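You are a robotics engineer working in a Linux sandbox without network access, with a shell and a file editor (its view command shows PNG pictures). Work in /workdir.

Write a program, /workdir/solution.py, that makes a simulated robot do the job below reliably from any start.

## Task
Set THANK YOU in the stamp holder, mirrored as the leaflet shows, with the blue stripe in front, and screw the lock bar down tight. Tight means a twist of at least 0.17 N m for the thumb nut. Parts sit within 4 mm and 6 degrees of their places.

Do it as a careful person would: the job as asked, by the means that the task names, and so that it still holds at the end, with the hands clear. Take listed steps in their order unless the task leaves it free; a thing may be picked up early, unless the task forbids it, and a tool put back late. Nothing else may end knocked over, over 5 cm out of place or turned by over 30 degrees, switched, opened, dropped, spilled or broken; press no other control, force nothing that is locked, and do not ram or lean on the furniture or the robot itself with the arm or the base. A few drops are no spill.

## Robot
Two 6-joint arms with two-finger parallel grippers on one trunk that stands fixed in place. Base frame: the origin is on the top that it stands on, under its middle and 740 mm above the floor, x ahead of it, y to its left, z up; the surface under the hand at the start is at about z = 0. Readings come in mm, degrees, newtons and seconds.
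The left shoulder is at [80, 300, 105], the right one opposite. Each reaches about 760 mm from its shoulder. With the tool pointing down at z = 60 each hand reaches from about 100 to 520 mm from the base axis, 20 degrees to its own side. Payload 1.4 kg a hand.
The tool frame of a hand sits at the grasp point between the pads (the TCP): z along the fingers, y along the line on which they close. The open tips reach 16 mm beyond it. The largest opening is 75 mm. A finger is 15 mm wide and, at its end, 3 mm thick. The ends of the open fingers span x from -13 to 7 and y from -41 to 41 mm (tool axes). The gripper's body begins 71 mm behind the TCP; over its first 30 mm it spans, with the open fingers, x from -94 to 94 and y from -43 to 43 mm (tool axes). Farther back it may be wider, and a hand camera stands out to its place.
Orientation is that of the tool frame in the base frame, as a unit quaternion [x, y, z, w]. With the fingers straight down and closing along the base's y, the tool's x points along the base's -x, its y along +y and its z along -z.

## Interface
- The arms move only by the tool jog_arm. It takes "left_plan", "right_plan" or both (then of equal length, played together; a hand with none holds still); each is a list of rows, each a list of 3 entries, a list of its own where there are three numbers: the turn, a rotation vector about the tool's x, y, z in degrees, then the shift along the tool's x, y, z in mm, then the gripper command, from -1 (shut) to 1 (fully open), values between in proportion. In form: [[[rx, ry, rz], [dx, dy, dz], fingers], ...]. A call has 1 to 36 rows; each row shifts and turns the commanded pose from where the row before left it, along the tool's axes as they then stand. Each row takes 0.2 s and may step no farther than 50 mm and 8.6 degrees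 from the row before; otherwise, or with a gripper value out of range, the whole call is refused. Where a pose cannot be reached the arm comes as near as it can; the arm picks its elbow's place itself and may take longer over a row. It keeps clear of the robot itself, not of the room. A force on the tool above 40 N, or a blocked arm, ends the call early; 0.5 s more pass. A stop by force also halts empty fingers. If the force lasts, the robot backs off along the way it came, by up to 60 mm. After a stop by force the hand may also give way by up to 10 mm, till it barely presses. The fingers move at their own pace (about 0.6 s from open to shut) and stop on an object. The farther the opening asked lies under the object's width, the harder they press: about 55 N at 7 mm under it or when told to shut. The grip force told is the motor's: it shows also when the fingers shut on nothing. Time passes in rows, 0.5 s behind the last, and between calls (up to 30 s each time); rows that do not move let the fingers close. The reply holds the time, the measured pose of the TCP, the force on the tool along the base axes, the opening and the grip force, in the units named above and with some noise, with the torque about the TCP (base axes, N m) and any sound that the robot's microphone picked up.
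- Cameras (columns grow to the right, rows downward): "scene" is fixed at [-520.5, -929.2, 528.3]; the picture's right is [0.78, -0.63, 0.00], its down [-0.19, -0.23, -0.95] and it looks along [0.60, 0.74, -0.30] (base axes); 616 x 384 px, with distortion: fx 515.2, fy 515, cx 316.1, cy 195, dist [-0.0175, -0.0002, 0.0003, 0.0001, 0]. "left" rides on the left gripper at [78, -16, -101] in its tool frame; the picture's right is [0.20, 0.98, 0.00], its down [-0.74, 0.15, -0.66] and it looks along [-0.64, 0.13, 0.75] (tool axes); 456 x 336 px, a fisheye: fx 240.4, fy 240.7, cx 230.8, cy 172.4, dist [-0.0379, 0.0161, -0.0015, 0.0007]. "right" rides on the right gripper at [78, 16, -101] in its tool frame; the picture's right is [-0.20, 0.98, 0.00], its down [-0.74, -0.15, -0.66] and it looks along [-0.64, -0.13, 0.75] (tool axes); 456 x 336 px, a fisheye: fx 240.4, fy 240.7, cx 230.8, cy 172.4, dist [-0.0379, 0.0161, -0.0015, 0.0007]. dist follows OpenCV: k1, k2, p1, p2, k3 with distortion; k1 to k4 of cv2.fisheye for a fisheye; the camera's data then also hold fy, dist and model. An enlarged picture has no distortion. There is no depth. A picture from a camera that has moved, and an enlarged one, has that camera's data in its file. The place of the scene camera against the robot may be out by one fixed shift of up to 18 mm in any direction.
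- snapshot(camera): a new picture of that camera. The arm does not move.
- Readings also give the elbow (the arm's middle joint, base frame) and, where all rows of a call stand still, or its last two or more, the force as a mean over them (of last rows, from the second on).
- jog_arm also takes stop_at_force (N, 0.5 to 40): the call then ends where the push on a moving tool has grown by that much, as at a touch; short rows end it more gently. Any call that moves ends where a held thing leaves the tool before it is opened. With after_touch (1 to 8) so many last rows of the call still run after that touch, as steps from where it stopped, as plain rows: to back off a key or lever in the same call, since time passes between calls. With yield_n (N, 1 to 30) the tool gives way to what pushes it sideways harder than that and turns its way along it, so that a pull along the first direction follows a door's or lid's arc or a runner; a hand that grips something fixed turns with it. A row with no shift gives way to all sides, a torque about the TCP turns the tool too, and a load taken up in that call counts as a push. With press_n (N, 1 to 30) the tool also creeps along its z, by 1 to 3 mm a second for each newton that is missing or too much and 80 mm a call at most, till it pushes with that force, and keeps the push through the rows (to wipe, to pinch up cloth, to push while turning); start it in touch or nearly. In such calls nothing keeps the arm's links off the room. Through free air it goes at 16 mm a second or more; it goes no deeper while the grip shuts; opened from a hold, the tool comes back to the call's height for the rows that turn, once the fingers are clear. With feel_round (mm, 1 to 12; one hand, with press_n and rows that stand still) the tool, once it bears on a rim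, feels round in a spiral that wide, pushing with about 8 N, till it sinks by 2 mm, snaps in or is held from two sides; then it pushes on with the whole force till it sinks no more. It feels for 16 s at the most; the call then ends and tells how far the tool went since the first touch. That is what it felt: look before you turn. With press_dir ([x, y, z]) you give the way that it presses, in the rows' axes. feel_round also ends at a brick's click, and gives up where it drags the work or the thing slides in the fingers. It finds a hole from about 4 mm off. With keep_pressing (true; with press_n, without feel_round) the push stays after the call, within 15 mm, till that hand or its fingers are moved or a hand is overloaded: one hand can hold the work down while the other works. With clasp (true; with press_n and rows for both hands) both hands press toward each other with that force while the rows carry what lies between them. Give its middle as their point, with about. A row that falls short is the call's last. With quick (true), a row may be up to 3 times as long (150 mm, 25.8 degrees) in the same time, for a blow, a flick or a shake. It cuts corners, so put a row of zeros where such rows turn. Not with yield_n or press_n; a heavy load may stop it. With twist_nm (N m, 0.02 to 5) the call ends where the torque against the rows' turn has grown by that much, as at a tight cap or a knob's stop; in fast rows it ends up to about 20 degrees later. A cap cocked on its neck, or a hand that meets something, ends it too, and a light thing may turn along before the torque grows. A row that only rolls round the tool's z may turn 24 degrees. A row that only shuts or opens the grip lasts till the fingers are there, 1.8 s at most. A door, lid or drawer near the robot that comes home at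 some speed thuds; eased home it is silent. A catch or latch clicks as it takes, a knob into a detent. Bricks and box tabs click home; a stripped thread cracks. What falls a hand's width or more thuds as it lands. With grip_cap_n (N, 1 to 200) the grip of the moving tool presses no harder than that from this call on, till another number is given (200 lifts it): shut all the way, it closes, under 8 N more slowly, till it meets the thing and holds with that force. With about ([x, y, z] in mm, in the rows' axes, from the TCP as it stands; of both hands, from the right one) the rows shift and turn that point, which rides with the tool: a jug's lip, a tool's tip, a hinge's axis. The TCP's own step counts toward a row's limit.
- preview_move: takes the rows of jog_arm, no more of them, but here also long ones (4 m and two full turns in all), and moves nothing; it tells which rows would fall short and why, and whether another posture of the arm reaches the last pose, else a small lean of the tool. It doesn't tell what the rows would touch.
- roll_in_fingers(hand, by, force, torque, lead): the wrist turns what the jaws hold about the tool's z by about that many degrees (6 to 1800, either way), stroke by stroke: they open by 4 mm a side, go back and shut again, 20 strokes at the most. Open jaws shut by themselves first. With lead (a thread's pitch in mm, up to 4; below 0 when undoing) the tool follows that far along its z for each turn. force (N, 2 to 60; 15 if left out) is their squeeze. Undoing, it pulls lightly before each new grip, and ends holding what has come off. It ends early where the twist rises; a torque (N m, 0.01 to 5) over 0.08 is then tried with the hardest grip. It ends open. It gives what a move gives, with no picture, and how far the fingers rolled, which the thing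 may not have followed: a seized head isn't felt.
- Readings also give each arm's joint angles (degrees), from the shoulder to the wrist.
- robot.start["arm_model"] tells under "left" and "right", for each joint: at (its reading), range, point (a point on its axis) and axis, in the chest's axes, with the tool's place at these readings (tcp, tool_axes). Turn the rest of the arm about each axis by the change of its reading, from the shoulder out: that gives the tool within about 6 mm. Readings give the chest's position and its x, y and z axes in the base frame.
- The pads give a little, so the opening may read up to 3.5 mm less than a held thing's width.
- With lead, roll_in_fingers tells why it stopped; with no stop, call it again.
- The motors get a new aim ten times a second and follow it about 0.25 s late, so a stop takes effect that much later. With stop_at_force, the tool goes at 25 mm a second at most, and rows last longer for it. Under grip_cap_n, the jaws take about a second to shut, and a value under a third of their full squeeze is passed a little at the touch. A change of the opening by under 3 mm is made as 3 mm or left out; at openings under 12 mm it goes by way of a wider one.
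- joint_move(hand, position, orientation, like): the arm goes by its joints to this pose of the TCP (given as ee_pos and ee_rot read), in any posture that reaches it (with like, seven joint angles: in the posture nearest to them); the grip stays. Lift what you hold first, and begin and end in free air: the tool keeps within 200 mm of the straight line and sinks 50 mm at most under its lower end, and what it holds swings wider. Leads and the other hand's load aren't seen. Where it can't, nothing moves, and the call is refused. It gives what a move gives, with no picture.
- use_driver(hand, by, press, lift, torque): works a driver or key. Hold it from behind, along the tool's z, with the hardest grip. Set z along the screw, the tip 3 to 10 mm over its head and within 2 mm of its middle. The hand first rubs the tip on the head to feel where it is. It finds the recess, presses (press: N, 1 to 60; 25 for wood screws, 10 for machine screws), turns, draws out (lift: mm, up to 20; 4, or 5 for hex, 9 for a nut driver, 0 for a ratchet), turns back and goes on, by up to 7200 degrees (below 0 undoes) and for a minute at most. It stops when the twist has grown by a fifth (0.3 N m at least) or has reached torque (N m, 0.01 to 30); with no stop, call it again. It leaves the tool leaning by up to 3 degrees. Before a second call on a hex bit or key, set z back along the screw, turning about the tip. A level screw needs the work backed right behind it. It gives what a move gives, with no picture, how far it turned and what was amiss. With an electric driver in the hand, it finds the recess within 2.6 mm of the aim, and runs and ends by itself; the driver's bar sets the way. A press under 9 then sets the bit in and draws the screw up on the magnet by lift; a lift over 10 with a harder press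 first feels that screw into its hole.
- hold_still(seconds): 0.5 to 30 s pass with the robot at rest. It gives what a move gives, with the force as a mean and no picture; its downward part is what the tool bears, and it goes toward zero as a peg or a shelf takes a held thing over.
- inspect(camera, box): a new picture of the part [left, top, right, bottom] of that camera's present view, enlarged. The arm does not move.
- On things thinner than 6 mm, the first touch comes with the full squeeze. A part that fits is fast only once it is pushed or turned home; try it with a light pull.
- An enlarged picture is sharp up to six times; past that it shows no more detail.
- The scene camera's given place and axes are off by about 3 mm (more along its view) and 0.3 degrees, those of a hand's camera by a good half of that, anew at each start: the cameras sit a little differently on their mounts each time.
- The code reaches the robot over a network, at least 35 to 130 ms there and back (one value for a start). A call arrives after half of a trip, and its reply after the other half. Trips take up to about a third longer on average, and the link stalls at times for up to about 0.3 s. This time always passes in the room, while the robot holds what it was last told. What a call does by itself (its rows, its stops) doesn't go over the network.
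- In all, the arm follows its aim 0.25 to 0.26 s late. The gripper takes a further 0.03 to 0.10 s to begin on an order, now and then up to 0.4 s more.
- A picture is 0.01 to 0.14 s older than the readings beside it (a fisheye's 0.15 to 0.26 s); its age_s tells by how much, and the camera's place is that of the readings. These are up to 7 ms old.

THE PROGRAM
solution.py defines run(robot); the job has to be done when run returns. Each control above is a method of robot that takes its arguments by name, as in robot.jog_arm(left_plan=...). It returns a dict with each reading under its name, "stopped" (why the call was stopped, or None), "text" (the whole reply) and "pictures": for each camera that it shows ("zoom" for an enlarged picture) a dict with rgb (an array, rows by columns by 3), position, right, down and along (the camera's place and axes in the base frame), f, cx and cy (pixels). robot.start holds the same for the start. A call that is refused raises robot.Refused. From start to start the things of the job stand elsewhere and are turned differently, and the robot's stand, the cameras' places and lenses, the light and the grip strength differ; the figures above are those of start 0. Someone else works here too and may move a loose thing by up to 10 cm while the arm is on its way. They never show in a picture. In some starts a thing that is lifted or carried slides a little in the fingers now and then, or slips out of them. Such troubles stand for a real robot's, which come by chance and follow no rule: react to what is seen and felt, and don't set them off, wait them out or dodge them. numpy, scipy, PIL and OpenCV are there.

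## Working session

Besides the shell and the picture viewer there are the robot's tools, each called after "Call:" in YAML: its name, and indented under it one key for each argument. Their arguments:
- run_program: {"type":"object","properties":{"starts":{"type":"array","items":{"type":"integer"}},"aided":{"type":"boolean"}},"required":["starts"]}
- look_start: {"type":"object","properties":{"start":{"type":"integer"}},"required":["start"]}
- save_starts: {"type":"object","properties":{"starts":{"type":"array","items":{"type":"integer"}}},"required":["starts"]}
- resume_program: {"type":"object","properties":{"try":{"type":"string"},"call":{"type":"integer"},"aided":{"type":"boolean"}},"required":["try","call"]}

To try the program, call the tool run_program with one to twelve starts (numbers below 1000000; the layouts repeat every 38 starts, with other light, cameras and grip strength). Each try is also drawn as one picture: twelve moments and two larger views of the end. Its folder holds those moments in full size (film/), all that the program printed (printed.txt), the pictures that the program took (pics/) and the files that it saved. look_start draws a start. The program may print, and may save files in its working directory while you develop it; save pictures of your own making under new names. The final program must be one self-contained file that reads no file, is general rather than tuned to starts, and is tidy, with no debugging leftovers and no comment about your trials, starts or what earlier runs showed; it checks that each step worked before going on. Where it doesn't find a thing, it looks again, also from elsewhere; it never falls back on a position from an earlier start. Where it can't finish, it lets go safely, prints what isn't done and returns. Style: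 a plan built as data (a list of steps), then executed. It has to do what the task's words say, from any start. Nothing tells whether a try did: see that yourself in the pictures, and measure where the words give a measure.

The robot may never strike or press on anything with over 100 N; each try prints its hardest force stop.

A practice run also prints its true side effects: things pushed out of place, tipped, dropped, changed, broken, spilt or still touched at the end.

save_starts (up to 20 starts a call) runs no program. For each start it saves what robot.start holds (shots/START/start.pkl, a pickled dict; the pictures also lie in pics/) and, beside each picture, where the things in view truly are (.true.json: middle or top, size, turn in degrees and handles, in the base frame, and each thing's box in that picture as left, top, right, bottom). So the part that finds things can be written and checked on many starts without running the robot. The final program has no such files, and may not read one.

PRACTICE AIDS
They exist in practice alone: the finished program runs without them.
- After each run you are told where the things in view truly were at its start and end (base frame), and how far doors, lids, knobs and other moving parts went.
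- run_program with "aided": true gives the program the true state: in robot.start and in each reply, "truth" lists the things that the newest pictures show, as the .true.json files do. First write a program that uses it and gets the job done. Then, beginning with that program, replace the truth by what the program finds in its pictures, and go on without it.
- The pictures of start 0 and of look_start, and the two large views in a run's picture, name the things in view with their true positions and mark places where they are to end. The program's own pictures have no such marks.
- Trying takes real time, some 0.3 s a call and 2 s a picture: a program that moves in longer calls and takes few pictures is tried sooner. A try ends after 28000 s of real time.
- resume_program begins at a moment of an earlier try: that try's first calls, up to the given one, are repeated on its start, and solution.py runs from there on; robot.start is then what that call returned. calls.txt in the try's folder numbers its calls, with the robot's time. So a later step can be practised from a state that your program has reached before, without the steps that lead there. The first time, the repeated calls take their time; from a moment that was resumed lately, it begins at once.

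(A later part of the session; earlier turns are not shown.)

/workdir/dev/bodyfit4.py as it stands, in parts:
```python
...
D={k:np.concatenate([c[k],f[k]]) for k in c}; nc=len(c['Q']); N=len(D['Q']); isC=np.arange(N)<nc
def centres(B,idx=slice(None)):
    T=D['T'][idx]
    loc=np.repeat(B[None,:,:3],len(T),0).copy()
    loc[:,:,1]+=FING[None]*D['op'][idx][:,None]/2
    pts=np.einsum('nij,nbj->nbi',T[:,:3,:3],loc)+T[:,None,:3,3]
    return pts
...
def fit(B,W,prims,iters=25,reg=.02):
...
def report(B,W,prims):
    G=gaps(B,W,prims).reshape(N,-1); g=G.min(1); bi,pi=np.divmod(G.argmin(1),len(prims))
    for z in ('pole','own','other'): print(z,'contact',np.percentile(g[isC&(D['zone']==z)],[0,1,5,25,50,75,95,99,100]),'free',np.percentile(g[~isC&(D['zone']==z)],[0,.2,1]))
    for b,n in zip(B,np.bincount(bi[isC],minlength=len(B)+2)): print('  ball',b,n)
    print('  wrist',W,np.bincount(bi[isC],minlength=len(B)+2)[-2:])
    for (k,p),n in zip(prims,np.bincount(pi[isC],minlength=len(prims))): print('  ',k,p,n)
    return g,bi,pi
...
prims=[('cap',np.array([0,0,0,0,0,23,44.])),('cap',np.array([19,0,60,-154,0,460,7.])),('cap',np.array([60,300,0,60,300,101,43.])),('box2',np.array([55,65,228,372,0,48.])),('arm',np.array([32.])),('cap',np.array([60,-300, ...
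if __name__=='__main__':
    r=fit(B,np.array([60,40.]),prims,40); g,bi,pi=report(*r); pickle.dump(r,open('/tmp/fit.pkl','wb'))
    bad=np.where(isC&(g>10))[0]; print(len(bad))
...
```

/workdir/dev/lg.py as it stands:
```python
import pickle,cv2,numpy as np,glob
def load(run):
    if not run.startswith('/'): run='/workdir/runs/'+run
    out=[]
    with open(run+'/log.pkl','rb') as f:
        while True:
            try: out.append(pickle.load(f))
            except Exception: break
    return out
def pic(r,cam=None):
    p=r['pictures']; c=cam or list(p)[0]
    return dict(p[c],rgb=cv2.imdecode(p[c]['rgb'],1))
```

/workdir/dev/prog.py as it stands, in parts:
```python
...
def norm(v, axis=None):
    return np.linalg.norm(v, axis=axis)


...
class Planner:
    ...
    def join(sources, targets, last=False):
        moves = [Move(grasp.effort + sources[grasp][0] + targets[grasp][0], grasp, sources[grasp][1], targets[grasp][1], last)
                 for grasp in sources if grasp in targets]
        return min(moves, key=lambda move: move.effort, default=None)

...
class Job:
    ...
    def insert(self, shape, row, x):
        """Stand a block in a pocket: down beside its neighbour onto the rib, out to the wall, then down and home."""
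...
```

```bash
cd /workdir; grep -n "stops so far\|^ *[0-9]* *[0-9]* move\|took" runs/033_start34/out.txt | awk '/stops so far|took/{print prev; print} {prev=$0}' | cut -c1-230; grep -h "stops so far" runs/0[23]*/out.txt | cut -c1-200 | sort | uniq | head -40; cat runs/033_start34/printed.txt | tail -5
```

```text
72: 213  220 move T left turn -90 lean 0 (44 177 14) -> (160 -50 -30) effort 7.0 DETOUR
74:   #221 jog_arm: stops so far: 1, the hardest at 42 N | stopped in row 26 (left hand): the force on the tool passed its limit at 42 N (the readings are from after the stop) (hand on the robot's body); the commanded pose is now 
74:   #221 jog_arm: stops so far: 1, the hardest at 42 N | stopped in row 26 (left hand): the force on the tool passed its limit at 42 N (the readings are from after the stop) (hand on the robot's body); the commanded pose is now 
77:   #222 hold_still: stops so far: 1, the hardest at 42 N
77:   #222 hold_still: stops so far: 1, the hardest at 42 N
78:   #223 joint_move: stops so far: 1, the hardest at 42 N
78:   #223 joint_move: stops so far: 1, the hardest at 42 N
79:   #224 jog_arm: stops so far: 1, the hardest at 42 N
80: 224  239 move T right turn 0 lean 40 (46 176 14) -> (160 -50 30) effort 5.6 DETOUR
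81:   #225 jog_arm: stops so far: 1, the hardest at 42 N
81:   #225 jog_arm: stops so far: 1, the hardest at 42 N
82:   #226 joint_move: stops so far: 1, the hardest at 42 N
82:   #226 joint_move: stops so far: 1, the hardest at 42 N
83:   #228 jog_arm: stops so far: 1, the hardest at 42 N
83:   #228 jog_arm: stops so far: 1, the hardest at 42 N
84:   #229 joint_move: stops so far: 1, the hardest at 42 N
86: 230  248 move T left turn 180 lean 0 (46 176 14) -> (160 -50 -150) effort 6.3 DETOUR
87:   #231 joint_move: stops so far: 1, the hardest at 42 N
87:   #231 joint_move: stops so far: 1, the hardest at 42 N
88:   #233 jog_arm: stops so far: 1, the hardest at 42 N
88:   #233 jog_arm: stops so far: 1, the hardest at 42 N
89:   #234 jog_arm: stops so far: 1, the hardest at 42 N
89:   #234 jog_arm: stops so far: 1, the hardest at 42 N
90:   #235 joint_move: stops so far: 1, the hardest at 42 N
90:   #235 joint_move: stops so far: 1, the hardest at 42 N
91:   #237 jog_arm: stops so far: 1, the hardest at 42 N
91:   #237 jog_arm: stops so far: 1, the hardest at 42 N
92:   #239 jog_arm: stops so far: 1, the hardest at 42 N
92:   #239 jog_arm: stops so far: 1, the hardest at 42 N
93:   #240 jog_arm: stops so far: 1, the hardest at 42 N
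93:   #240 jog_arm: stops so far: 1, the hardest at 42 N
95:   #242 jog_arm: stops so far: 2, the hardest at 42 N | stopped in row 25 (left hand): the force on the tool passed its limit at 40 N (the readings are from after the stop) (hand on the robot's body); the commanded pose is now 
95:   #242 jog_arm: stops so far: 2, the hardest at 42 N | stopped in row 25 (left hand): the force on the tool passed its limit at 40 N (the readings are from after the stop) (hand on the robot's body); the commanded pose is now 
98:   #243 hold_still: stops so far: 2, the hardest at 42 N
98:   #243 hold_still: stops so far: 2, the hardest at 42 N
99:   #244 joint_move: stops so far: 2, the hardest at 42 N
99:   #244 joint_move: stops so far: 2, the hardest at 42 N
100:   #245 jog_arm: stops so far: 2, the hardest at 42 N
101: 245  272 move T left turn -90 lean -10 (45 176 14) -> (285 -150 -90) effort 5.8 DETOUR
102:   #246 joint_move: stops so far: 2, the hardest at 42 N
102:   #246 joint_move: stops so far: 2, the hardest at 42 N
103:   #248 jog_arm: stops so far: 2, the hardest at 42 N
103:   #248 jog_arm: stops so far: 2, the hardest at 42 N
104:   #249 jog_arm: stops so far: 2, the hardest at 42 N
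104:   #249 jog_arm: stops so far: 2, the hardest at 42 N
105:   #251 jog_arm: stops so far: 2, the hardest at 42 N
105:   #251 jog_arm: stops so far: 2, the hardest at 42 N
107:   #253 jog_arm: stops so far: 2, the hardest at 42 N
107:   #253 jog_arm: stops so far: 2, the hardest at 42 N
110:   #254 hold_still: stops so far: 2, the hardest at 42 N
110:   #254 hold_still: stops so far: 2, the hardest at 42 N
111:   #255 jog_arm: stops so far: 2, the hardest at 42 N
112: 255  292 move T left turn 180 lean -10 (46 178 14) -> (160 -50 -150) effort 7.4 DETOUR
113:   #256 jog_arm: stops so far: 2, the hardest at 42 N
113:   #256 jog_arm: stops so far: 2, the hardest at 42 N
114:   #257 joint_move: stops so far: 2, the hardest at 42 N
114:   #257 joint_move: stops so far: 2, the hardest at 42 N
115:   #259 jog_arm: stops so far: 2, the hardest at 42 N
115:   #259 jog_arm: stops so far: 2, the hardest at 42 N
116:   #261 jog_arm: stops so far: 2, the hardest at 42 N
116:   #261 jog_arm: stops so far: 2, the hardest at 42 N
117:   #262 jog_arm: stops so far: 2, the hardest at 42 N
117:   #262 jog_arm: stops so far: 2, the hardest at 42 N
119:   #264 jog_arm: stops so far: 2, the hardest at 42 N
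119:   #264 jog_arm: stops so far: 2, the hardest at 42 N
120:   #265 jog_arm: stops so far: 2, the hardest at 42 N
120:   #265 jog_arm: stops so far: 2, the hardest at 42 N
123:   #266 hold_still: stops so far: 2, the hardest at 42 N
123:   #266 hold_still: stops so far: 2, the hardest at 42 N
124:   #267 jog_arm: stops so far: 2, the hardest at 42 N
124:   #267 jog_arm: stops so far: 2, the hardest at 42 N
126:   #268 joint_move: stops so far: 2, the hardest at 42 N
126:   #268 joint_move: stops so far: 2, the hardest at 42 N
127:   #270 jog_arm: stops so far: 2, the hardest at 42 N
   #221 jog_arm: stops so far: 1, the hardest at 42 N | stopped in row 26 (left hand): the force on the tool passed its limit at 42 N (the readings are from after the stop) (hand on the robot's body);
   #222 hold_still: stops so far: 1, the hardest at 42 N
   #223 joint_move: stops so far: 1, the hardest at 42 N
   #224 jog_arm: stops so far: 1, the hardest at 42 N
   #225 jog_arm: stops so far: 1, the hardest at 42 N
   #226 joint_move: stops so far: 1, the hardest at 42 N
   #228 jog_arm: stops so far: 1, the hardest at 42 N
   #229 joint_move: stops so far: 1, the hardest at 42 N
   #231 joint_move: stops so far: 1, the hardest at 42 N
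   #233 jog_arm: stops so far: 1, the hardest at 42 N
   #234 jog_arm: stops so far: 1, the hardest at 42 N
   #235 joint_move: stops so far: 1, the hardest at 42 N
   #237 jog_arm: stops so far: 1, the hardest at 42 N
   #239 jog_arm: stops so far: 1, the hardest at 42 N
   #240 jog_arm: stops so far: 1, the hardest at 42 N
   #242 jog_arm: stops so far: 2, the hardest at 42 N | stopped in row 25 (left hand): the force on the tool passed its limit at 40 N (the readings are from after the stop) (hand on the robot's body);
   #243 hold_still: stops so far: 2, the hardest at 42 N
   #244 joint_move: stops so far: 2, the hardest at 42 N
   #245 jog_arm: stops so far: 2, the hardest at 42 N
   #246 joint_move: stops so far: 2, the hardest at 42 N
   #248 jog_arm: stops so far: 2, the hardest at 42 N
   #249 jog_arm: stops so far: 2, the hardest at 42 N
   #251 jog_arm: stops so far: 2, the hardest at 42 N
   #253 jog_arm: stops so far: 2, the hardest at 42 N
   #254 hold_still: stops so far: 2, the hardest at 42 N
   #255 jog_arm: stops so far: 2, the hardest at 42 N
   #256 jog_arm: stops so far: 2, the hardest at 42 N
   #257 joint_move: stops so far: 2, the hardest at 42 N
   #259 jog_arm: stops so far: 2, the hardest at 42 N
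   #261 jog_arm: stops so far: 2, the hardest at 42 N
   #262 jog_arm: stops so far: 2, the hardest at 42 N
   #264 jog_arm: stops so far: 2, the hardest at 42 N
   #265 jog_arm: stops so far: 2, the hardest at 42 N
   #266 hold_still: stops so far: 2, the hardest at 42 N
   #267 jog_arm: stops so far: 2, the hardest at 42 N
   #268 joint_move: stops so far: 2, the hardest at 42 N
   #270 jog_arm: stops so far: 2, the hardest at 42 N
Not done: set T; set H; set A; set N; set K; set Y; set O; set U; set the right heart; set the left 
```

```bash
cd /workdir; sed -i "s/odd=\[l for l in r\['text'\].split('\\\\n') if l.strip() and not re.match(r'(clock|/odd=[l for l in r['text'].split('\\\\n') if l.strip() and not re.match(r'(stops so far|clock|/" dev/tracer.py; grep -c "stops so far" dev/tracer.py; for f in runs/02[6-9]*/out.txt runs/03[03]*/out.txt; do n=$(grep -c "jog_arm.*left the tool" $f); t=$(grep -c "took" $f); m=$(grep -c "NOT THERE" $f); s=$(grep -c "slipped out\|shifted in the" $f); echo "$f took $t left $n slipped $s notthere $m  $(grep -B3 'jog_arm.*left the tool' $f | grep -o 'took\|twist\|  at' | tr '\n' ' ' | cut -c1-60)"; done; cat dev/x_drop.py | head -40
```

```text
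1
runs/026_start2/out.txt took 0 left 0 slipped 0 notthere 0  
runs/026_start21/out.txt took 0 left 0 slipped 0 notthere 0  
runs/026_start9/out.txt took 0 left 0 slipped 0 notthere 0  
runs/027_start21/out.txt took 1 left 0 slipped 0 notthere 0  
runs/027_start9/out.txt took 1 left 1 slipped 0 notthere 0  took 
runs/028_start0/out.txt took 17 left 0 slipped 1 notthere 1  
runs/028_start13/out.txt took 1 left 1 slipped 0 notthere 0  took 
runs/028_start17/out.txt took 17 left 0 slipped 0 notthere 1  
runs/028_start2/out.txt took 14 left 0 slipped 1 notthere 0  
runs/028_start21/out.txt took 5 left 0 slipped 0 notthere 1  
runs/028_start4/out.txt took 16 left 0 slipped 0 notthere 0  
runs/029_start21/out.txt took 0 left 0 slipped 0 notthere 0  
runs/030_start10/out.txt took 17 left 0 slipped 0 notthere 0  
runs/030_start13/out.txt took 18 left 0 slipped 0 notthere 5  
runs/030_start21/out.txt took 15 left 4 slipped 0 notthere 1  twist twist twist 
runs/030_start3/out.txt took 16 left 0 slipped 0 notthere 1  
runs/030_start47/out.txt took 15 left 0 slipped 0 notthere 0  
runs/030_start5/out.txt took 15 left 0 slipped 0 notthere 3  
runs/030_start6/out.txt took 19 left 0 slipped 0 notthere 1  
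runs/030_start7/out.txt took 19 left 0 slipped 0 notthere 0  
runs/030_start8/out.txt took 11 left 0 slipped 0 notthere 1  
runs/030_start9/out.txt took 9 left 0 slipped 0 notthere 4  
runs/033_start18/out.txt took 2 left 0 slipped 0 notthere 0  
runs/033_start22/out.txt took 16 left 0 slipped 0 notthere 1  
runs/033_start28/out.txt took 16 left 0 slipped 0 notthere 2  
runs/033_start3/out.txt took 16 left 0 slipped 0 notthere 8  
runs/033_start30/out.txt took 20 left 0 slipped 0 notthere 1  
runs/033_start31/out.txt took 16 left 1 slipped 1 notthere 21  took 
runs/033_start34/out.txt took 0 left 0 slipped 0 notthere 0  
runs/033_start39/out.txt took 20 left 0 slipped 0 notthere 0  
runs/033_start8/out.txt took 8 left 0 slipped 0 notthere 0  
runs/033_start9/out.txt took 8 left 0 slipped 1 notthere 0  
import numpy as np,contextlib
import prog as P
def script(R):
    job=P.Job(R)
    rec=P.Job.recover; dropped=[]
    def recover(j):
        had=j.load; a=j.arm
        if had and not had.is_there():
            at=had.place; print('DROP',had.shape.name,'from',at[:3,3],'rel',P.apply(P.inv(j.holder),at[:3,3]))
            rec(j); c=at[:2,3]; x,y=c-P.arm_foot(a.side)[:2]; a.opening=75; done=False
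            for roll,z in((0,130),(-70,100),(70,100)):
                with contextlib.suppress(P.Trouble):
                    j.travel(a,a.joints_near(P.tool_down(*c,z,np.degrees(np.arctan2(y,x))+roll)))
                    a.snapshot()
                    T=[t for t in R.truth if t['name'].lower().replace('letter ','').replace(' block','').split()[-1]==had.shape.name.lower()]
                    if T:
                        t=min(T,key=lambda t:P.norm(t['centre'][:2]-c)); c=np.array(t['centre'][:2]); x,y=c-P.arm_foot(a.side)[:2]
                        if not done: print('DROP lies',t['centre'],t.get('yaw'),t.get('tilt'),'rel',P.apply(P.inv(j.holder),t['centre'])); done=True
                    a.zoom(P.square(c,60)); print('DROP view',R.n)
            dropped.append(1)
        else: rec(j)
    P.Job.recover=recover
    loc=P.Job.locate
    def locate(j,shape):
        if dropped and j.table.likeliest(shape) is None: raise P.Trouble('dropped')
        return loc(j,shape)
    P.Job.locate=locate
    tw=P.Job.twist
    def twist(j,a,n,s,e,step):
        r=tw(j,a,n,s,e,step)
        if step==1: a.snapshot(); print('        ',R.J['tr']('nut'))
        return r
    P.Job.twist=twist
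    for step in P.PLAN:
        try: P.carry_out(job,*step)
        except StopIteration: pass
    print('finished')
```

```bash
cd /workdir; grep -h "DROP" runs/030*/out.txt | cut -c1-160; echo; grep -n "RECOVER" -B3 runs/030_start9/out.txt | cut -c1-200 | head -50; echo; grep -n "slipped out\|shifted in the" -B4 runs/028_start0/out.txt runs/028_start2/out.txt runs/033_start31/out.txt | cut -c1-200
```

```text
129- 269  254   measure 0.66 1.00 s2.4 [ 0.4 -1.  -0.3  1.3  0.2  2.2]
130-   #270 jog_arm: left hand out of reach, approached as far as the arm can: row 9 (row 9: the arm would meet the robot's body; short by 3.0 mm and 1.0 degrees)
131-set H: out of reach
132: 270  257 RECOVER
--
225- 374  306   measure 0.64 1.00 s1.9 [ 0.3 -0.7  0.3 -0.3 -0.1  1.8]
226-   #379 jog_arm: left hand out of reach, approached as far as the arm can: row 1 (row 1: the arm would meet the robot's body; short by 3.0 mm and 1.0 degrees)
227-set H: out of reach
228: 379  319 RECOVER
--
320- 479  357   blocked
321- 485  371   measure 0.64 1.00 s1.4 [ 0.1 -0.6  0.   0.3 -0.   1.1]
322-set H: the fingers did not get round it
323: 489  386 RECOVER
--
422- 596  427   blocked
423- 603  440   measure 0.66 1.00 s1.5 [ 0.  -0.8  0.   0.2 -0.4  0.7]
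424-set H: the fingers did not get round it
425: 607  455 RECOVER
--
441- 639  521 move N left turn 0 lean 0 (406 250 62) -> (289 34 -96) effort 0.2 last
442- 648  534   measure 0.60 0.94 s2.3 [ 0.3 -1.1  0.2  0.8  0.7  1.6]
443-set N: the fingers did not get round it
444: 651  548 RECOVER
--
451- 750  657   find_holder right 0.52 0.92 s1.5 [ 0.1 -0.2  0.1 -0.6  2.5  0.8] (266 18 -96)
452- 769  674 holder (266 18 -96) A(274 315 92)1.2 nut(126 -121 -0)1.1 K(337 183 65)2.5 V(273 315 -89)3.1 heart(292 154 -96)2.5 U(253 195 128)4.4 bar(393 30 58)3.3 heart(109 49 -7)2.0 H(24 95 154)2.6 
453-set N: it is nowhere to be seen
454: 769  674 RECOVER
--
458- 845  752   find_holder right 0.58 0.86 s1.1 [ 0.1 -0.2 -0.   0.8  0.6  0.6] (266 18 -96)
459- 872  776 holder (266 17 -96) A(273 316 92)1.2 U(253 195 127)2.5 K(339 184 65)1.8 heart(293 155 -96)1.9 V(274 316 -89)1.9 bar(392 29 58)2.6 heart(109 48 -7)2.0 H(24 94 155)2.0 O(44 -108 118)2.0 nu
460-set N: it is nowhere to be seen
461: 872  776 RECOVER
--
465- 955  859   find_holder right 0.68 0.58 s1.7 [ 0.4  0.   0.2  8.9  0.3 -0.5] (266 17 -96)
466- 980  881 holder (266 18 -96) V(275 315 -88)1.2 K(338 184 64)2.4 U(254 197 127)1.9 A(274 316 91)1.2 nut(127 -122 0)1.9 bar(392 30 57)3.3 H(22 97 154)2.7 heart(108 50 -7)2.6 O(42 -107 116)1.9 L(213
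467-set N: it is nowhere to be seen
468: 980  881 RECOVER
--
470- 980  881 move K left turn 0 lean 10 (338 184 64) -> (292 54 -96) effort 0.0 last
471- 986  888   measure 0.51 0.94 s1.8 [ 0.1  0.4  1.2 -0.7 -0.8  1.6]
472-set K: the fingers did not get round it
473: 989  903 RECOVER
474- 991  906 move K left turn 0 lean -10 (337 186 64) -> (292 54 -96) effort 0.5 last
475- 997  912   measure 0.56 0.89 s2.3 [ 0.3 -1.   0.2 -0.1  0.   1.7]
476-set K: the fingers did not get round it
477:1000  927 RECOVER
478-1002  930 move K left turn 180 lean 10 (326 184 65) -> (335 125 60) effort 0.1 DETOUR
479-1008  941   measure 0.45 0.92 s1.2 [ 0.2  0.7  0.1 -0.2 -0.3  0.1]

runs/028_start0/out.txt-214- 589 1172   at [-1.4  7.2  1.8  3.4  2.3 43.6]
runs/028_start0/out.txt-215- 591 1174   at [-0.7  8.   1.5  2.7  3.8 51.5]
runs/028_start0/out.txt-216- 592 1177   at [ 0.5  0.4  0.1 -0.5  1.  49.9]
runs/028_start0/out.txt-217- 593 1177   load 0.61 0.69 s0.0 [-0.2 -5.9  0.4  0.6 -0.2 -0.2] [ -0.  -18.9  -0.4   4.7   0.2   3. ]
runs/028_start0/out.txt:218:put the lock bar on: it has shifted in the fingers
--
runs/028_start2/out.txt-182- 395  820   at [ 0.7  2.5 -1.2 -1.   5.9 41.7]
runs/028_start2/out.txt-183- 397  823   at [ 0.2  2.5 -1.2 -1.1  4.4 45.4]
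runs/028_start2/out.txt-184- 398  826   at [-0.1 -0.1 -0.3  1.1 -1.  49.3]
runs/028_start2/out.txt-185- 399  826   load 0.44 0.62 s0.0 [-0.8 -1.6  0.6  5.5 -2.6  4.6] [-0.  -7.7 -0.   5.7 -1.6  6.8]
runs/028_start2/out.txt:186:put the lock bar on: it has shifted in the fingers
--
runs/033_start31/out.txt-377-2851 3365 move bar right turn 180 lean 30 (480 54 -99) -> (339 37 -77) effort 38.8 last
runs/033_start31/out.txt-378-2861 3375   measure 0.52 0.75 s1.1 [ 0.6  0.2 -0.1 -0.4 -0.9 -1.9]
runs/033_start31/out.txt-379-2863 3384  took w16.3 [-0.2  0.1  0.1 -0.6 -0.  -1.5]
runs/033_start31/out.txt-380-2868 3390   load 0.57 0.69 s0.0 [-0.1  1.9 -0.2  6.8  1.   0.5] [-0.   1.9 -0.1  6.2  1.   0.2]
runs/033_start31/out.txt:381:put the lock bar on: it has shifted in the fingers
```

```bash
cd /workdir; grep -n "blocks " runs/033_start31/out.txt | tail -3 | cut -c1-420; sed -n 376,425p runs/033_start31/out.txt | cut -c1-150
```

```text
195: 522  878  blocks Y 21.3 y[21 -22 29 y0 t0] O 1.2 o[1 -22 29 y0 t0] U -19.0 u[-19 -22 29 y0 t0] heart 41.5 heart[-40 -23 29 y0 t0] heart[41 -22 29 y0 t0] heart -39.6 heart[-40 -23 29 y0 t0] heart[41 -22 29 y0 t0]
197: 524  878  blocks T 41.1 UNSEEN t[41 22 29 y0 t0] H 20.6 UNSEEN h[20 21 29 y180 t0] A 0.1 UNSEEN a[1 21 29 y0 t0] N -19.5 UNSEEN n[-19 21 29 y-2 t0] K -40.0 k[-40 21 29 y0 t0]
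199: 530  887  blocks T 41.0 t[41 22 29 y0 t0] H 20.9 h[20 21 29 y180 t0] A 0.8 a[1 21 29 y0 t0] N -19.4 n[-19 21 29 y-2 t0]
2851 3365 holder (339 37 -77) V(325 268 -90)1.4 E(331 -245 -85)1.3 L(266 -246 -95)1.3 nut(361 -151 0)2.0 bar(480 54 81)4.2 nut(451 -216 0)3.2 pics 184
2851 3365 move bar right turn 180 lean 30 (480 54 -99) -> (339 37 -77) effort 38.8 last
2861 3375   measure 0.52 0.75 s1.1 [ 0.6  0.2 -0.1 -0.4 -0.9 -1.9]
2863 3384  took w16.3 [-0.2  0.1  0.1 -0.6 -0.  -1.5]
2868 3390   load 0.57 0.69 s0.0 [-0.1  1.9 -0.2  6.8  1.   0.5] [-0.   1.9 -0.1  6.2  1.   0.2]
put the lock bar on: it has shifted in the fingers
2868 3390 RECOVER
2874 3396   load 0.66 0.69 s0.0 [-0.6 -0.  -0.   0.6 -0.1  0.5] [-0.   1.9 -0.1  6.5  1.   0.4]
2878 3406   at [  0.3  -0.1  17.   42.8 -89.5  -1. ]
2881 3412 move bar left turn 0 lean 10 (261 -25 -60) -> (339 37 -77) effort 0.1 last
2894 3429   measure 0.60 0.98 s0.9 [ 1.6 -0.7  0.1  0.6  0.6 -0.1]
2896 3438  took w16.3 [ 0.2 -0.2 -0.   0.3  0.   0.6]
2902 3444   load 0.51 0.77 s0.0 [ 0.2 -0.2 -0.3  1.4  1.2  0.9] [ 0.  -0.1 -0.3  1.1  1.2  1.1]
2903 3444   holder 0.54 0.53 s1.0 [ 0.6 -0.2  0.   0.4  0.4  0.1]
2904 3450   at [ 0.   0.2 -0.1  0.2 -0.4 45.3]
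2905 3455   at [ 0.   0.   0.1 -1.9  0.2 42.6]
2906 3461   at [ 0.3 -0.  -0.2 -0.5 -0.1 42.7]
2908 3471   at [ 0.4 -0.1 -0.2  2.7 -0.  42.6]
2910 3485   at [ 0.2 -0.6  0.   6.5  0.3 42.6]
2910 3485   rubbed tcp z 63.7 TRUE bar[-3 2 66 y1 t0]
2911 3490   at [ 1.  -1.6  0.1  4.   0.9 42.8]
2913 3494   at [ 0.  -0.4 -0.1  3.  -2.1 61.2]
2914 3494   load 0.54 0.78 s0.0 [ 1.2  0.1 -0.3  0.8  0.9 -2.5] [ 0.  -0.  -0.4  0.9  1.6  0.5]
2915 3494   holder 0.54 0.48 s1.1 [ 0.9 -0.4 -0.   0.5  0.2  0.4]
2916 3500   at [-0.1  0.2  0.  -1.6  0.3 45. ]
2918 3509   at [ 0.  -0.3 -0.1  0.5  0.6 41.6]
2919 3515   at [ 0.3 -0.5  0.1  1.2  0.9 41.8]
2921 3524   at [ 0.  -0.2  0.1  1.2  0.8 41.7]
2923 3538   at [ 0.3  0.   0.1  1.2  0.5 41.9]
2923 3538   rubbed tcp z 63.7 TRUE bar[2 -4 67 y0 t1]
2924 3542   at [ 0.7 -0.7  0.1  1.1  0.6 41.7]
2925 3546   at [ 0.1 -0.6 -0.1  2.9  0.1 61.9]
2926 3546   load 0.53 0.80 s0.0 [-0.1 -0.  -0.1  3.4  0.6 -2.8] [ 0.  -0.1 -0.5  1.4  1.7  0.3]
2927 3546   holder 0.54 0.50 s1.2 [ 0.9 -0.3  0.1  0.2  0.4  0.5]
2928 3552   at [-0.1  0.2  0.  -1.1 -0.2 43.9]
2930 3560   at [ 0.1 -0.2  0.1  0.4  0.5 41.4]
2931 3566   at [ 0.3 -0.5 -0.   0.8  0.2 41.3]
2933 3576   at [ 0.4 -0.2  0.1  1.8  0.7 41.3]
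2935 3589   at [ 0.4 -0.  -0.   1.9  0.5 41.5]
2935 3589   rubbed tcp z 63.5 TRUE bar[2 -2 68 y0 t1]
2936 3593   at [ 0.8 -0.8  0.   1.3  1.3 41.3]
2937 3597   at [-0.1 -0.1 -0.1  0.3 -1.6 59.7]
2938 3597   load 0.52 0.78 s0.0 [ 1.1 -0.3 -0.1  0.5  0.4 -1.6] [ 0.1 -0.1 -0.5  1.4  1.8 -0. ]
2939 3597   holder 0.54 0.50 s1.6 [ 1.3 -0.5  0.1  0.6  0.6  0.2]
2940 3603   at [-0.4  0.3 -0.1  0.  -0.3 43.3]
2941 3607   at [-0.1  0.1  0.1 -1.3 -1.3 43.6]
2942 3610   at [-0.   0.2  0.1 -1.2 -0.4 44.6]
2943 3614   at [ 0.2 -0.3  0.1  0.8  0.5 40.9]
2944 3620   at [ 0.3 -0.3 -0.   1.6  0.6 40.8]
2946 3630   at [ 0.1 -0.1 -0.   1.6  0.8 40.8]
```

```bash
cd /workdir; cat dev/pics.py; python - <<'EOF'
import sys; sys.path.insert(0,'dev')
import lg
L=lg.load('033_start31')
print([ (i,l[0][:4]) for i,l in enumerate(L) if i>2860 and l[0] in('inspect','snapshot')])
EOF
```

```text
"""pics.py RUN COLS i j-k ... -> /tmp/a.png"""
import sys; sys.path.insert(0,'/workdir/dev')
from lg import *
L=load(sys.argv[1]); cols=int(sys.argv[2]); idx=[]
for a in sys.argv[3:]:
    idx+=list(range(int(a.split('-')[0]),int(a.split('-')[1])+1)) if '-' in a else [int(a)]
ims=[]
for i in idx:
    if i<len(L) and L[i][2].get('pictures'):
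        im=pic(L[i][2])['rgb'][...,::-1]; c=np.zeros((456,456,3),np.uint8); im=im[:456,:456]; c[:im.shape[0],:im.shape[1]]=im
        cv2.putText(c,str(i),(5,20),0,.7,(0,0,255),2); ims.append(c)
while len(ims)%cols: ims.append(ims[0]*0)
cv2.imwrite('/tmp/a.png',np.vstack([np.hstack(ims[i:i+cols]) for i in range(0,len(ims),cols)]))
[(2861, 'insp'), (2868, 'insp'), (2874, 'insp'), (2875, 'insp'), (2890, 'insp'), (2891, 'snap'), (2892, 'insp'), (2894, 'insp'), (2902, 'insp'), (2903, 'insp'), (2914, 'insp'), (2915, 'insp'), (2926, 'insp'), (2927, 'insp'), (2938, 'insp'), (2939, 'insp'), (2957, 'insp'), (2958, 'insp'), (2969, 'insp'), (2970, 'snap'), (2971, 'insp'), (2973, 'insp')]
```

```bash
cd /workdir; python dev/pics.py 033_start31 3 2868 2902 2903 2915 2926 2927
```

```text
(no output)
```

View /tmp/a.png

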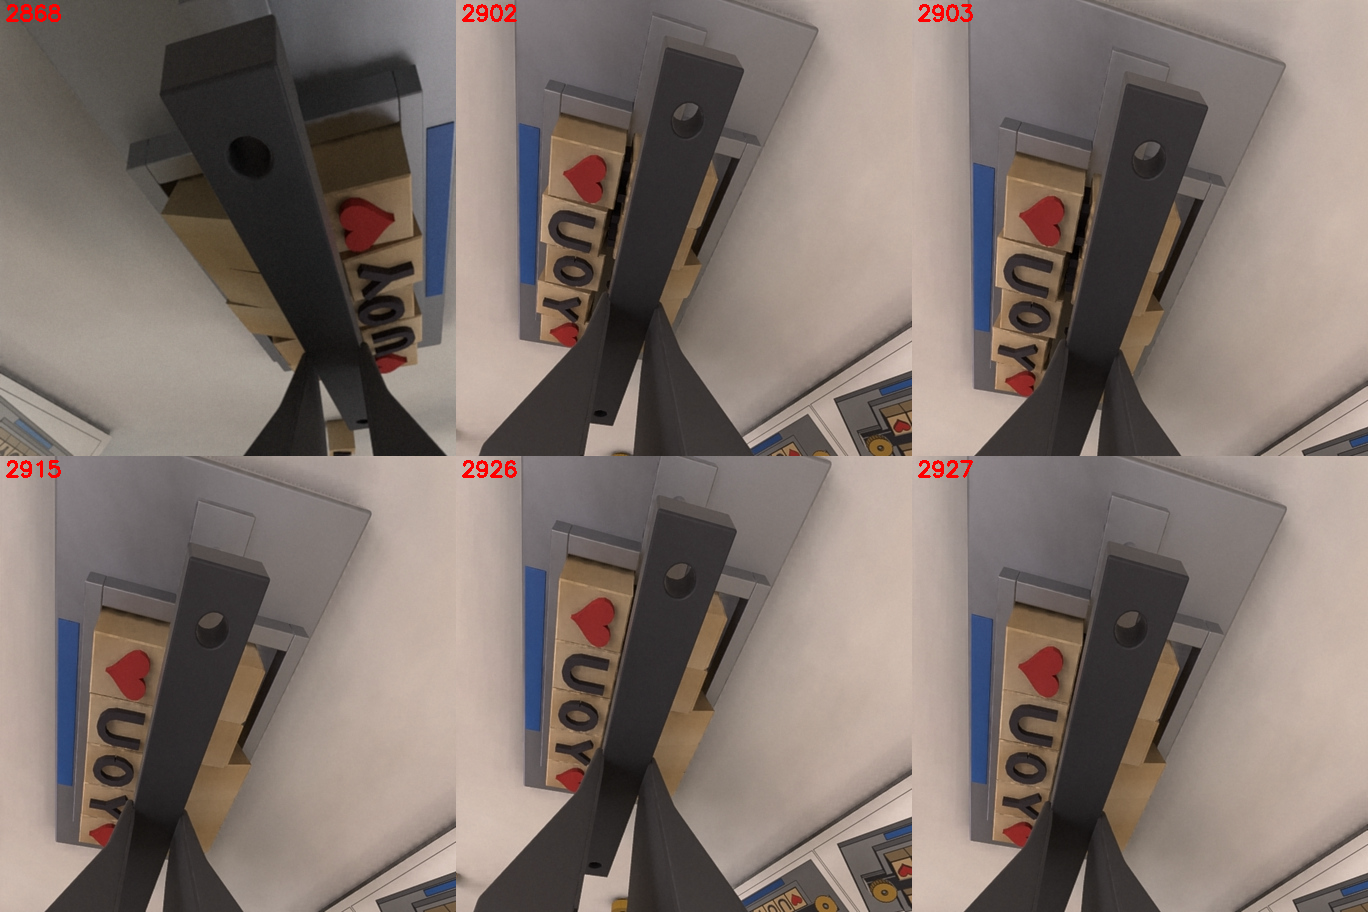

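```bash
cd /workdir; cat > dev/bodyfit5.py <<'EOF'
import pickle,numpy as np,sys
sys.path.insert(0,'/workdir/dev')
import bodyfit4 as b
from bodyfit4 import *
G={}
def pts_all(B,W,idx=slice(None)):
    wr,el,w2=D['wr'][idx],D['el'][idx],D['wr2'][idx]
    return np.concatenate([centres(B,idx),wr[:,None],(w2)[:,None],(.75*wr+.25*el)[:,None]],1),np.r_[B[:,3],W[0],W[1],W[0]]
b.allpts=pts_all
B=np.array([(-3,0,4,16),(-6,0,-40,28),(-40,0,-86,47),(-62,0,-82,48),(-4,36,-80,18),(-4,-36,-80,18),(90,-18,-121,17),(80,-17,-107,18),(20,0,-90,30),(-30,0,-45,15)],float)
b.FING=np.zeros(len(B))
prims=[('cap',np.array([0,0,0,0,0,35,44.])),('cap',np.array([16,0,59,-144,0,463,17.])),('cap',np.array([60,300,0,60,300,101,50.])),('box2',np.array([55,65,221,378,38,28.])),('arm',np.array([38.])),('cap',np.array([60,-300,0,60,-300,101,50.])),('box',np.array([-150,-60,80,9999,10.]))]
d0=b.dist
def dist(pts,prim,idx=slice(None)):
    k,p=prim
    if k=='head':
        o=pts-np.array([p[0],0,p[1]]); o[...,1]=np.maximum(abs(o[...,1])-p[2],0); return np.linalg.norm(o,axis=-1)-p[3]
    return d0(pts,prim,idx)
b.dist=dist
prims[-1]=('head',np.array([-100,440,70,80.]))
if __name__=='__main__':
    r=b.fit(B,np.array([45,45.]),prims,40); g,bi,pi=b.report(*r); pickle.dump(r,open('/tmp/fit.pkl','wb'))
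    bad=np.where(isC&(abs(g)>9))[0]; print(len(bad))
    for i in bad[:24]: print(D['zone'][i],'%.0f'%g[i],bi[i],pi[i],D['T'][i][:3,3],D['T'][i][:3,2]*100,D['Q'][i],D['wr'][i])
EOF
time python dev/bodyfit5.py
```

```text
pole contact [-14.1 -10.2  -6.4  -2.3   0.4   3.3  19.1  36.3  53.1] free [-8.7 -3.4 -0.2]
own contact [-14.3  -8.2  -6.   -2.2   0.    2.4   6.9  12.1  40.7] free [-7.  -2.3  0.2]
other contact [-9.1 -6.9 -4.6 -0.6  2.   4.2 12.4 15.7 20.8] free [-5.7 -4.2 -0.3]
  ball [-3.   0.6  4.  18.3] 389
  ball [ -6.2  -0.7 -41.4  29.8] 293
  ball [-38.3   0.6 -86.   47.9] 95
  ball [-62.3   0.8 -81.8  49.3] 549
  ball [ -4.1  38.9 -81.   14.3] 176
  ball [  4.9 -40.8 -72.4   4.7] 150
  ball [  91.6  -19.4 -120.9   14.7] 260
  ball [  80.5  -16.8 -107.8   17.7] 279
  ball [  36.    -9.6 -116.6    9.8] 13
  ball [-30.   0. -45.  15.] 0
  wrist [43.2 42.2] [27 32]
   cap [-8.6 -3.3  1.6 -2.   1.4 38.2 43.9] 405
   cap [  15.8    0.4   58.9 -147.3    6.1  461.6   16.6] 738
   cap [ 42.2 292.1   2.9  59.6 300.9  98.4  54.6] 99
   box2 [ 50.7  68.6 220.7 377.8  39.1  26. ] 395
   arm [38.2] 616
   cap [  55.8 -279.4    7.7   66.3 -327.   123.9   42. ] 25
   head [-40.6 446.   65.3  47.6] 35
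178
pole 11 10 6 [ 62.   44.2 127.5] [ 14.3  -9.9 -98.5] [ 105.   -11.9  117.    71.5   99.4 -110.2] [  3.8  89.7 357.6]
own 14 5 3 [146.6 186.9  17.5] [ 45.9  28.9 -84. ] [ 92.8   1.8 142.6  56.  116.3 -27.4] [ 49.2  80.5 204.7]
pole 9 3 1 [ 76.6 -23.5 127.5] [ -3.4 -29.3 -95.6] [ 93.1   0.4 104.3  58.2  89.  -57.3] [ 45.2  26.4 364.9]
own 23 6 4 [ -2.4 149.3  92.5] [  -0.   -0. -100.] [113.6 -14.  124.2  69.8  90.   -4.1] [-22.8 110.3 332.9]
pole 11 1 0 [53.2 52.6 37.5] [ 43.8 -31.9 -84. ] [101.8 -15.4 139.7  40.8 119.6  84.5] [ 21.8 118.  270.9]
other 10 3 3 [  95.7 -166.1   17.5] [ 18.7 -52.6 -83. ] [ 92.9  27.9 100.5  19.8 102.3 -33.3] [ 41.3 -72.3 233.5]
pole 10 3 1 [13.3 89.3 32.5] [ 11.9 -12.6 -98.5] [ 99.5  -8.7 133.   49.6  98.   52.4] [ 24.5  86.6 277.6]
other 13 1 3 [ 127.6 -205.2   37.5] [ 14.8 -53.8 -83. ] [ 88.   33.3  87.4  26.2  97.5 -41. ] [  74.  -106.   252.5]
own 30 0 3 [ -5.1 177.   62.5] [ -2.   17.2 -98.5] [106.2 -10.2 130.8  68.6  86.1  22.6] [  0.   93.9 291.8]
other 10 3 3 [  25.  -161.3   32.5] [-24.9 -15.8 -95.6] [84.1 41.8 72.2 58.2 74.7 63.6] [ 105.4 -141.8  257.2]
other 14 10 1 [  74.3 -155.7   82.5] [ 23.6 -50.6 -83. ] [100.2  17.5 106.3  27.4 108.8 -97.5] [  0.4 -30.9 270.4]
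pole 20 3 1 [ 82.4  62.  107.5] [ 50.2 -24.5 -83. ] [103.3  -7.8 119.1  60.4 123.   22.6] [  6.2  72.2 333.8]
own 10 7 4 [ 25.7 158.6  67.5] [-12.2 -12.3 -98.5] [106.3 -28.1 137.7  61.6  85.3 -28.1] [ 18.7 159.2 312.1]
own 24 10 6 [ 29.1 157.1 107.5] [ 13.1  11.4 -98.5] [114.2 -11.  121.   79.1  94.2 -24.5] [-30.2  99.  336.8]
pole 22 0 0 [26.1 81.5 62.5] [  3.8 -23.9 -97. ] [114.3 -16.7 134.6  50.4  97.7 -57.4] [-17.6 128.  296.4]
pole 20 0 0 [ 2.3 80.4 62.5] [ 16.8  -4.3 -98.5] [101.1  -8.4 125.5  62.3 100.   86.6] [ 16.4  77.6 308. ]
other 11 0 3 [  12.8 -175.4   22.5] [  5.  -33.8 -94. ] [96.1 40.  73.7 46.9 94.9 13.7] [  13.1 -135.6  263.7]
pole 32 1 0 [59.5 81.7 42.5] [ 58.6 -26.5 -76.6] [109.7 -13.4 138.   51.5 129.8  83.9] [ -5.6 116.6 272.1]
pole 13 11 1 [ 44.8 -96.8 112.5] [ 23.4 -43.5 -87. ] [103.3  14.5  95.6  46.9 109.1 -31.7] [-17.4 -27.7 332.9]
pole 28 5 1 [34.7 83.1 52.5] [ 33.3  -7.7 -94. ] [100.7 -10.3 129.4  60.  110.   87.6] [ 19.7  87.7 297.9]
pole 27 4 1 [ 9.6 94.5 57.5] [-12.9  11.6 -98.5] [ 107.3  -11.9  129.5   66.5   80.9 -114.9] [ -2.8  99.  302.8]
pole -11 7 3 [27.4 73.9 42.5] [ -8.5 -66.4 -74.3] [103.4 -38.5 156.5  20.2  94.1 -11.5] [ 36.8 202.7 249.6]
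other 13 3 3 [ 121.1 -186.3   42.5] [ 17.4 -23.8 -95.6] [ 91.4  38.   76.6  51.7 100.4 -89.7] [  49.3 -130.1  265.7]
pole -10 6 3 [60.3 61.2 52.5] [ 15.2 -72.1 -67.6] [105.3 -37.3 156.8  16.4 109.7 -10. ] [ 32.8 200.9 246.5]
real	0m23.142s
user	0m26.996s
sys	0m0.209s
```

```bash
cd /workdir; cat > dev/bodyfit6.py <<'EOF'
import pickle,numpy as np,sys
sys.path.insert(0,'/workdir/dev')
import bodyfit4 as b
from bodyfit4 import *
def pts_all(B,W,idx=slice(None)):
    p=np.concatenate([centres(B,idx),D['wr'][idx][:,None],D['wr2'][idx][:,None]],1); p[...,2]=np.maximum(p[...,2],35)
    return p,np.r_[B[:,3],W]
b.allpts=pts_all
B=np.array([(-3,0,4,18),(-6,0,-41,30),(-38,0,-86,48),(-62,0,-82,49),(-4,38,-80,14),(0,-38,-76,10),(91,-19,-121,15),(80,-17,-108,18)],float)
b.FING=np.zeros(len(B))
d0=b.dist
def dist(pts,prim,idx=slice(None)):
    k,p=prim; o=pts.copy()
    if k=='arm': return d0(pts,prim,idx)
    o[...,1]=abs(o[...,1])
    a,e,r={'ball':lambda:((p[0],0,p[1]),(p[0],1,p[1]),p[2]),'rod':lambda:((p[0],0,59),(p[1],0,460),p[2]),'col':lambda:((60,300,35),(60,300,p[0]),p[1]),
           'plate':lambda:((60,p[0],p[1]),(60,600-p[0],p[1]),p[2]),'head':lambda:((p[0],0,p[1]),(p[0],p[2],p[1]),p[3])}[k]()
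    return d0(o,('cap',np.r_[a,e,r]),idx)
b.dist=dist
prims=[('ball',np.array([-3,35,45.])),('rod',np.array([16,-147,17.])),('col',np.array([98,52.])),('plate',np.array([228,33,33.])),('arm',np.array([38.])),('head',np.array([-40,446,65,48.]))]
r=b.fit(B,np.array([43,42.]),prims,30); g,bi,pi=b.report(*r)
EOF
time python dev/bodyfit6.py
```

```text
pole contact [-18.7  -9.8  -6.3  -2.3   0.4   3.3  20.3  37.   46.3] free [-7.8 -2.5 -0.2]
own contact [-16.9  -8.9  -6.1  -2.2   0.    2.6   6.7  11.9  34. ] free [-7.3 -2.6 -0.1]
other contact [-10.9  -8.   -5.5  -0.8   1.9   4.8  14.   22.4  33.4] free [-5.8 -4.  -0.6]
  ball [-3.7  0.8  4.3 15.3] 389
  ball [ -5.9  -0.7 -39.9  26.1] 298
  ball [-38.3  -0.1 -84.5  43.6] 98
  ball [-63.    0.9 -81.   45.5] 543
  ball [ -6.2  35.1 -82.   14.3] 179
  ball [  2.5 -38.9 -73.3   3.6] 154
  ball [  90.2  -19.9 -122.4   12.2] 263
  ball [  78.1  -17.3 -109.2   15.9] 282
  wrist [56.2 34.2] [100   7]
   ball [-1.3 39.1 45.6] 405
   rod [  16.6 -145.    19.2] 732
   col [92.4 41.8] 27
   plate [228.8  33.7  40.2] 405
   arm [42.2] 707
   head [-39.3 433.8  67.6  23.7] 37
real	0m8.975s
user	0m11.729s
sys	0m0.503s
```

```bash
cd /workdir; cat > dev/inslog.py <<'EOF'
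import re,glob,sys,numpy as np
def steps(f):
    cur=None
    for l in open(f):
        if '=====' in l:
            if cur: yield cur
            cur=[l.split('===== ')[1].strip(),[]]
        elif cur: cur[1].append(l.rstrip())
    if cur: yield cur
def vec(l): return np.array(re.findall(r'-?\d+\.\d*',l[l.index('['):l.index(']')]),float)
if __name__=='__main__':
    n=0;bad=0
    for f in sorted(glob.glob(f'/workdir/runs/{sys.argv[1]}*/out.txt')):
        for title,ls in steps(f):
            if not title.startswith('set '): continue
            last=max([i for i,l in enumerate(ls) if ' last' in l],default=None)
            if last is None: continue
            at=[vec(l) for l in ls[last:] if '  at [' in l and len(vec(l))==6]
            if not at: continue
            n+=1
            if len(at)>3:
                bad+=1; print(f.split('/')[-2],title,re.sub(r'.* move ','',ls[last])[:24],' | '.join('%.1f %.1f %.1f'%tuple(a[3:]) for a in at if a[5]<40))
    print(n,bad)
EOF
python dev/inslog.py 033; python dev/inslog.py 030 | tail -12
```

```text
033_start28 set T T left turn 0 lean 10 (1 39.1 19.6 27.9 | 38.2 18.9 18.5 | 38.7 20.2 28.8 | 41.3 21.8 12.2
033_start28 set A A left turn 180 lean 20  -6.2 17.3 28.8 | -4.6 19.7 18.2 | -3.3 18.3 30.0 | -3.0 21.5 12.0
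033_start3 set the left heart heart left turn 180 lean -48.9 -17.6 28.7 | -38.7 -20.1 17.9 | -42.8 -20.3 25.0 | -40.0 -22.1 12.4
033_start30 set A A left turn 0 lean 10 (2 -5.5 20.2 31.2 | -0.7 20.4 18.2 | -8.1 19.5 28.5 | 0.8 21.8 12.5
033_start39 set A A right turn 180 lean 10 -0.7 19.9 27.0 | -0.3 22.1 16.6 | -0.9 17.8 23.2 | -0.5 23.5 10.3
033_start39 set K K left turn 0 lean 10 (2 -46.8 15.6 26.3 | -39.4 20.9 18.0 | -46.9 18.0 26.4 | -42.8 21.4 14.4
033_start8 set T T right turn 180 lean 0  41.1 18.9 27.9 | 40.0 21.4 17.6 | 37.7 17.7 28.5 | 40.0 23.3 11.7
033_start9 set N N left turn 0 lean 10 (4 -25.6 18.7 27.2 | -23.7 20.3 18.0 | -20.7 18.3 28.7 | -20.3 22.5 11.6
033_start9 set K K left turn 0 lean 10 (3 -45.2 18.0 29.3 | -41.2 20.2 18.1 | -43.3 18.0 26.8 | -40.8 20.2 18.0 | -47.7 19.2 27.8 | -43.0 18.6 19.2 | -44.8 18.6 28.9 | -42.0 17.9 19.0
74 9
030_start10 set the left heart heart right turn 180 lea -44.2 -16.0 30.5 | -41.9 -19.9 11.8
030_start3 set A A right turn 180 lean 30 -2.9 20.8 33.1 | -1.2 17.0 25.1 | -1.4 22.1 11.7
030_start3 set O O left turn 0 lean -20 ( -5.3 -18.3 29.4 | -6.5 -21.3 16.0 | -5.5 -20.9 26.2 | -4.5 -21.5 15.8 | -5.2 -18.9 25.7 | -3.4 -21.4 11.5
030_start3 set the right heart heart left turn 0 lean 1 
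030_start47 set K K left turn 0 lean 10 (3 -46.0 17.6 26.9 | -41.8 18.8 18.9 | -44.7 18.8 28.2 | -39.1 21.5 12.0
94 5
```

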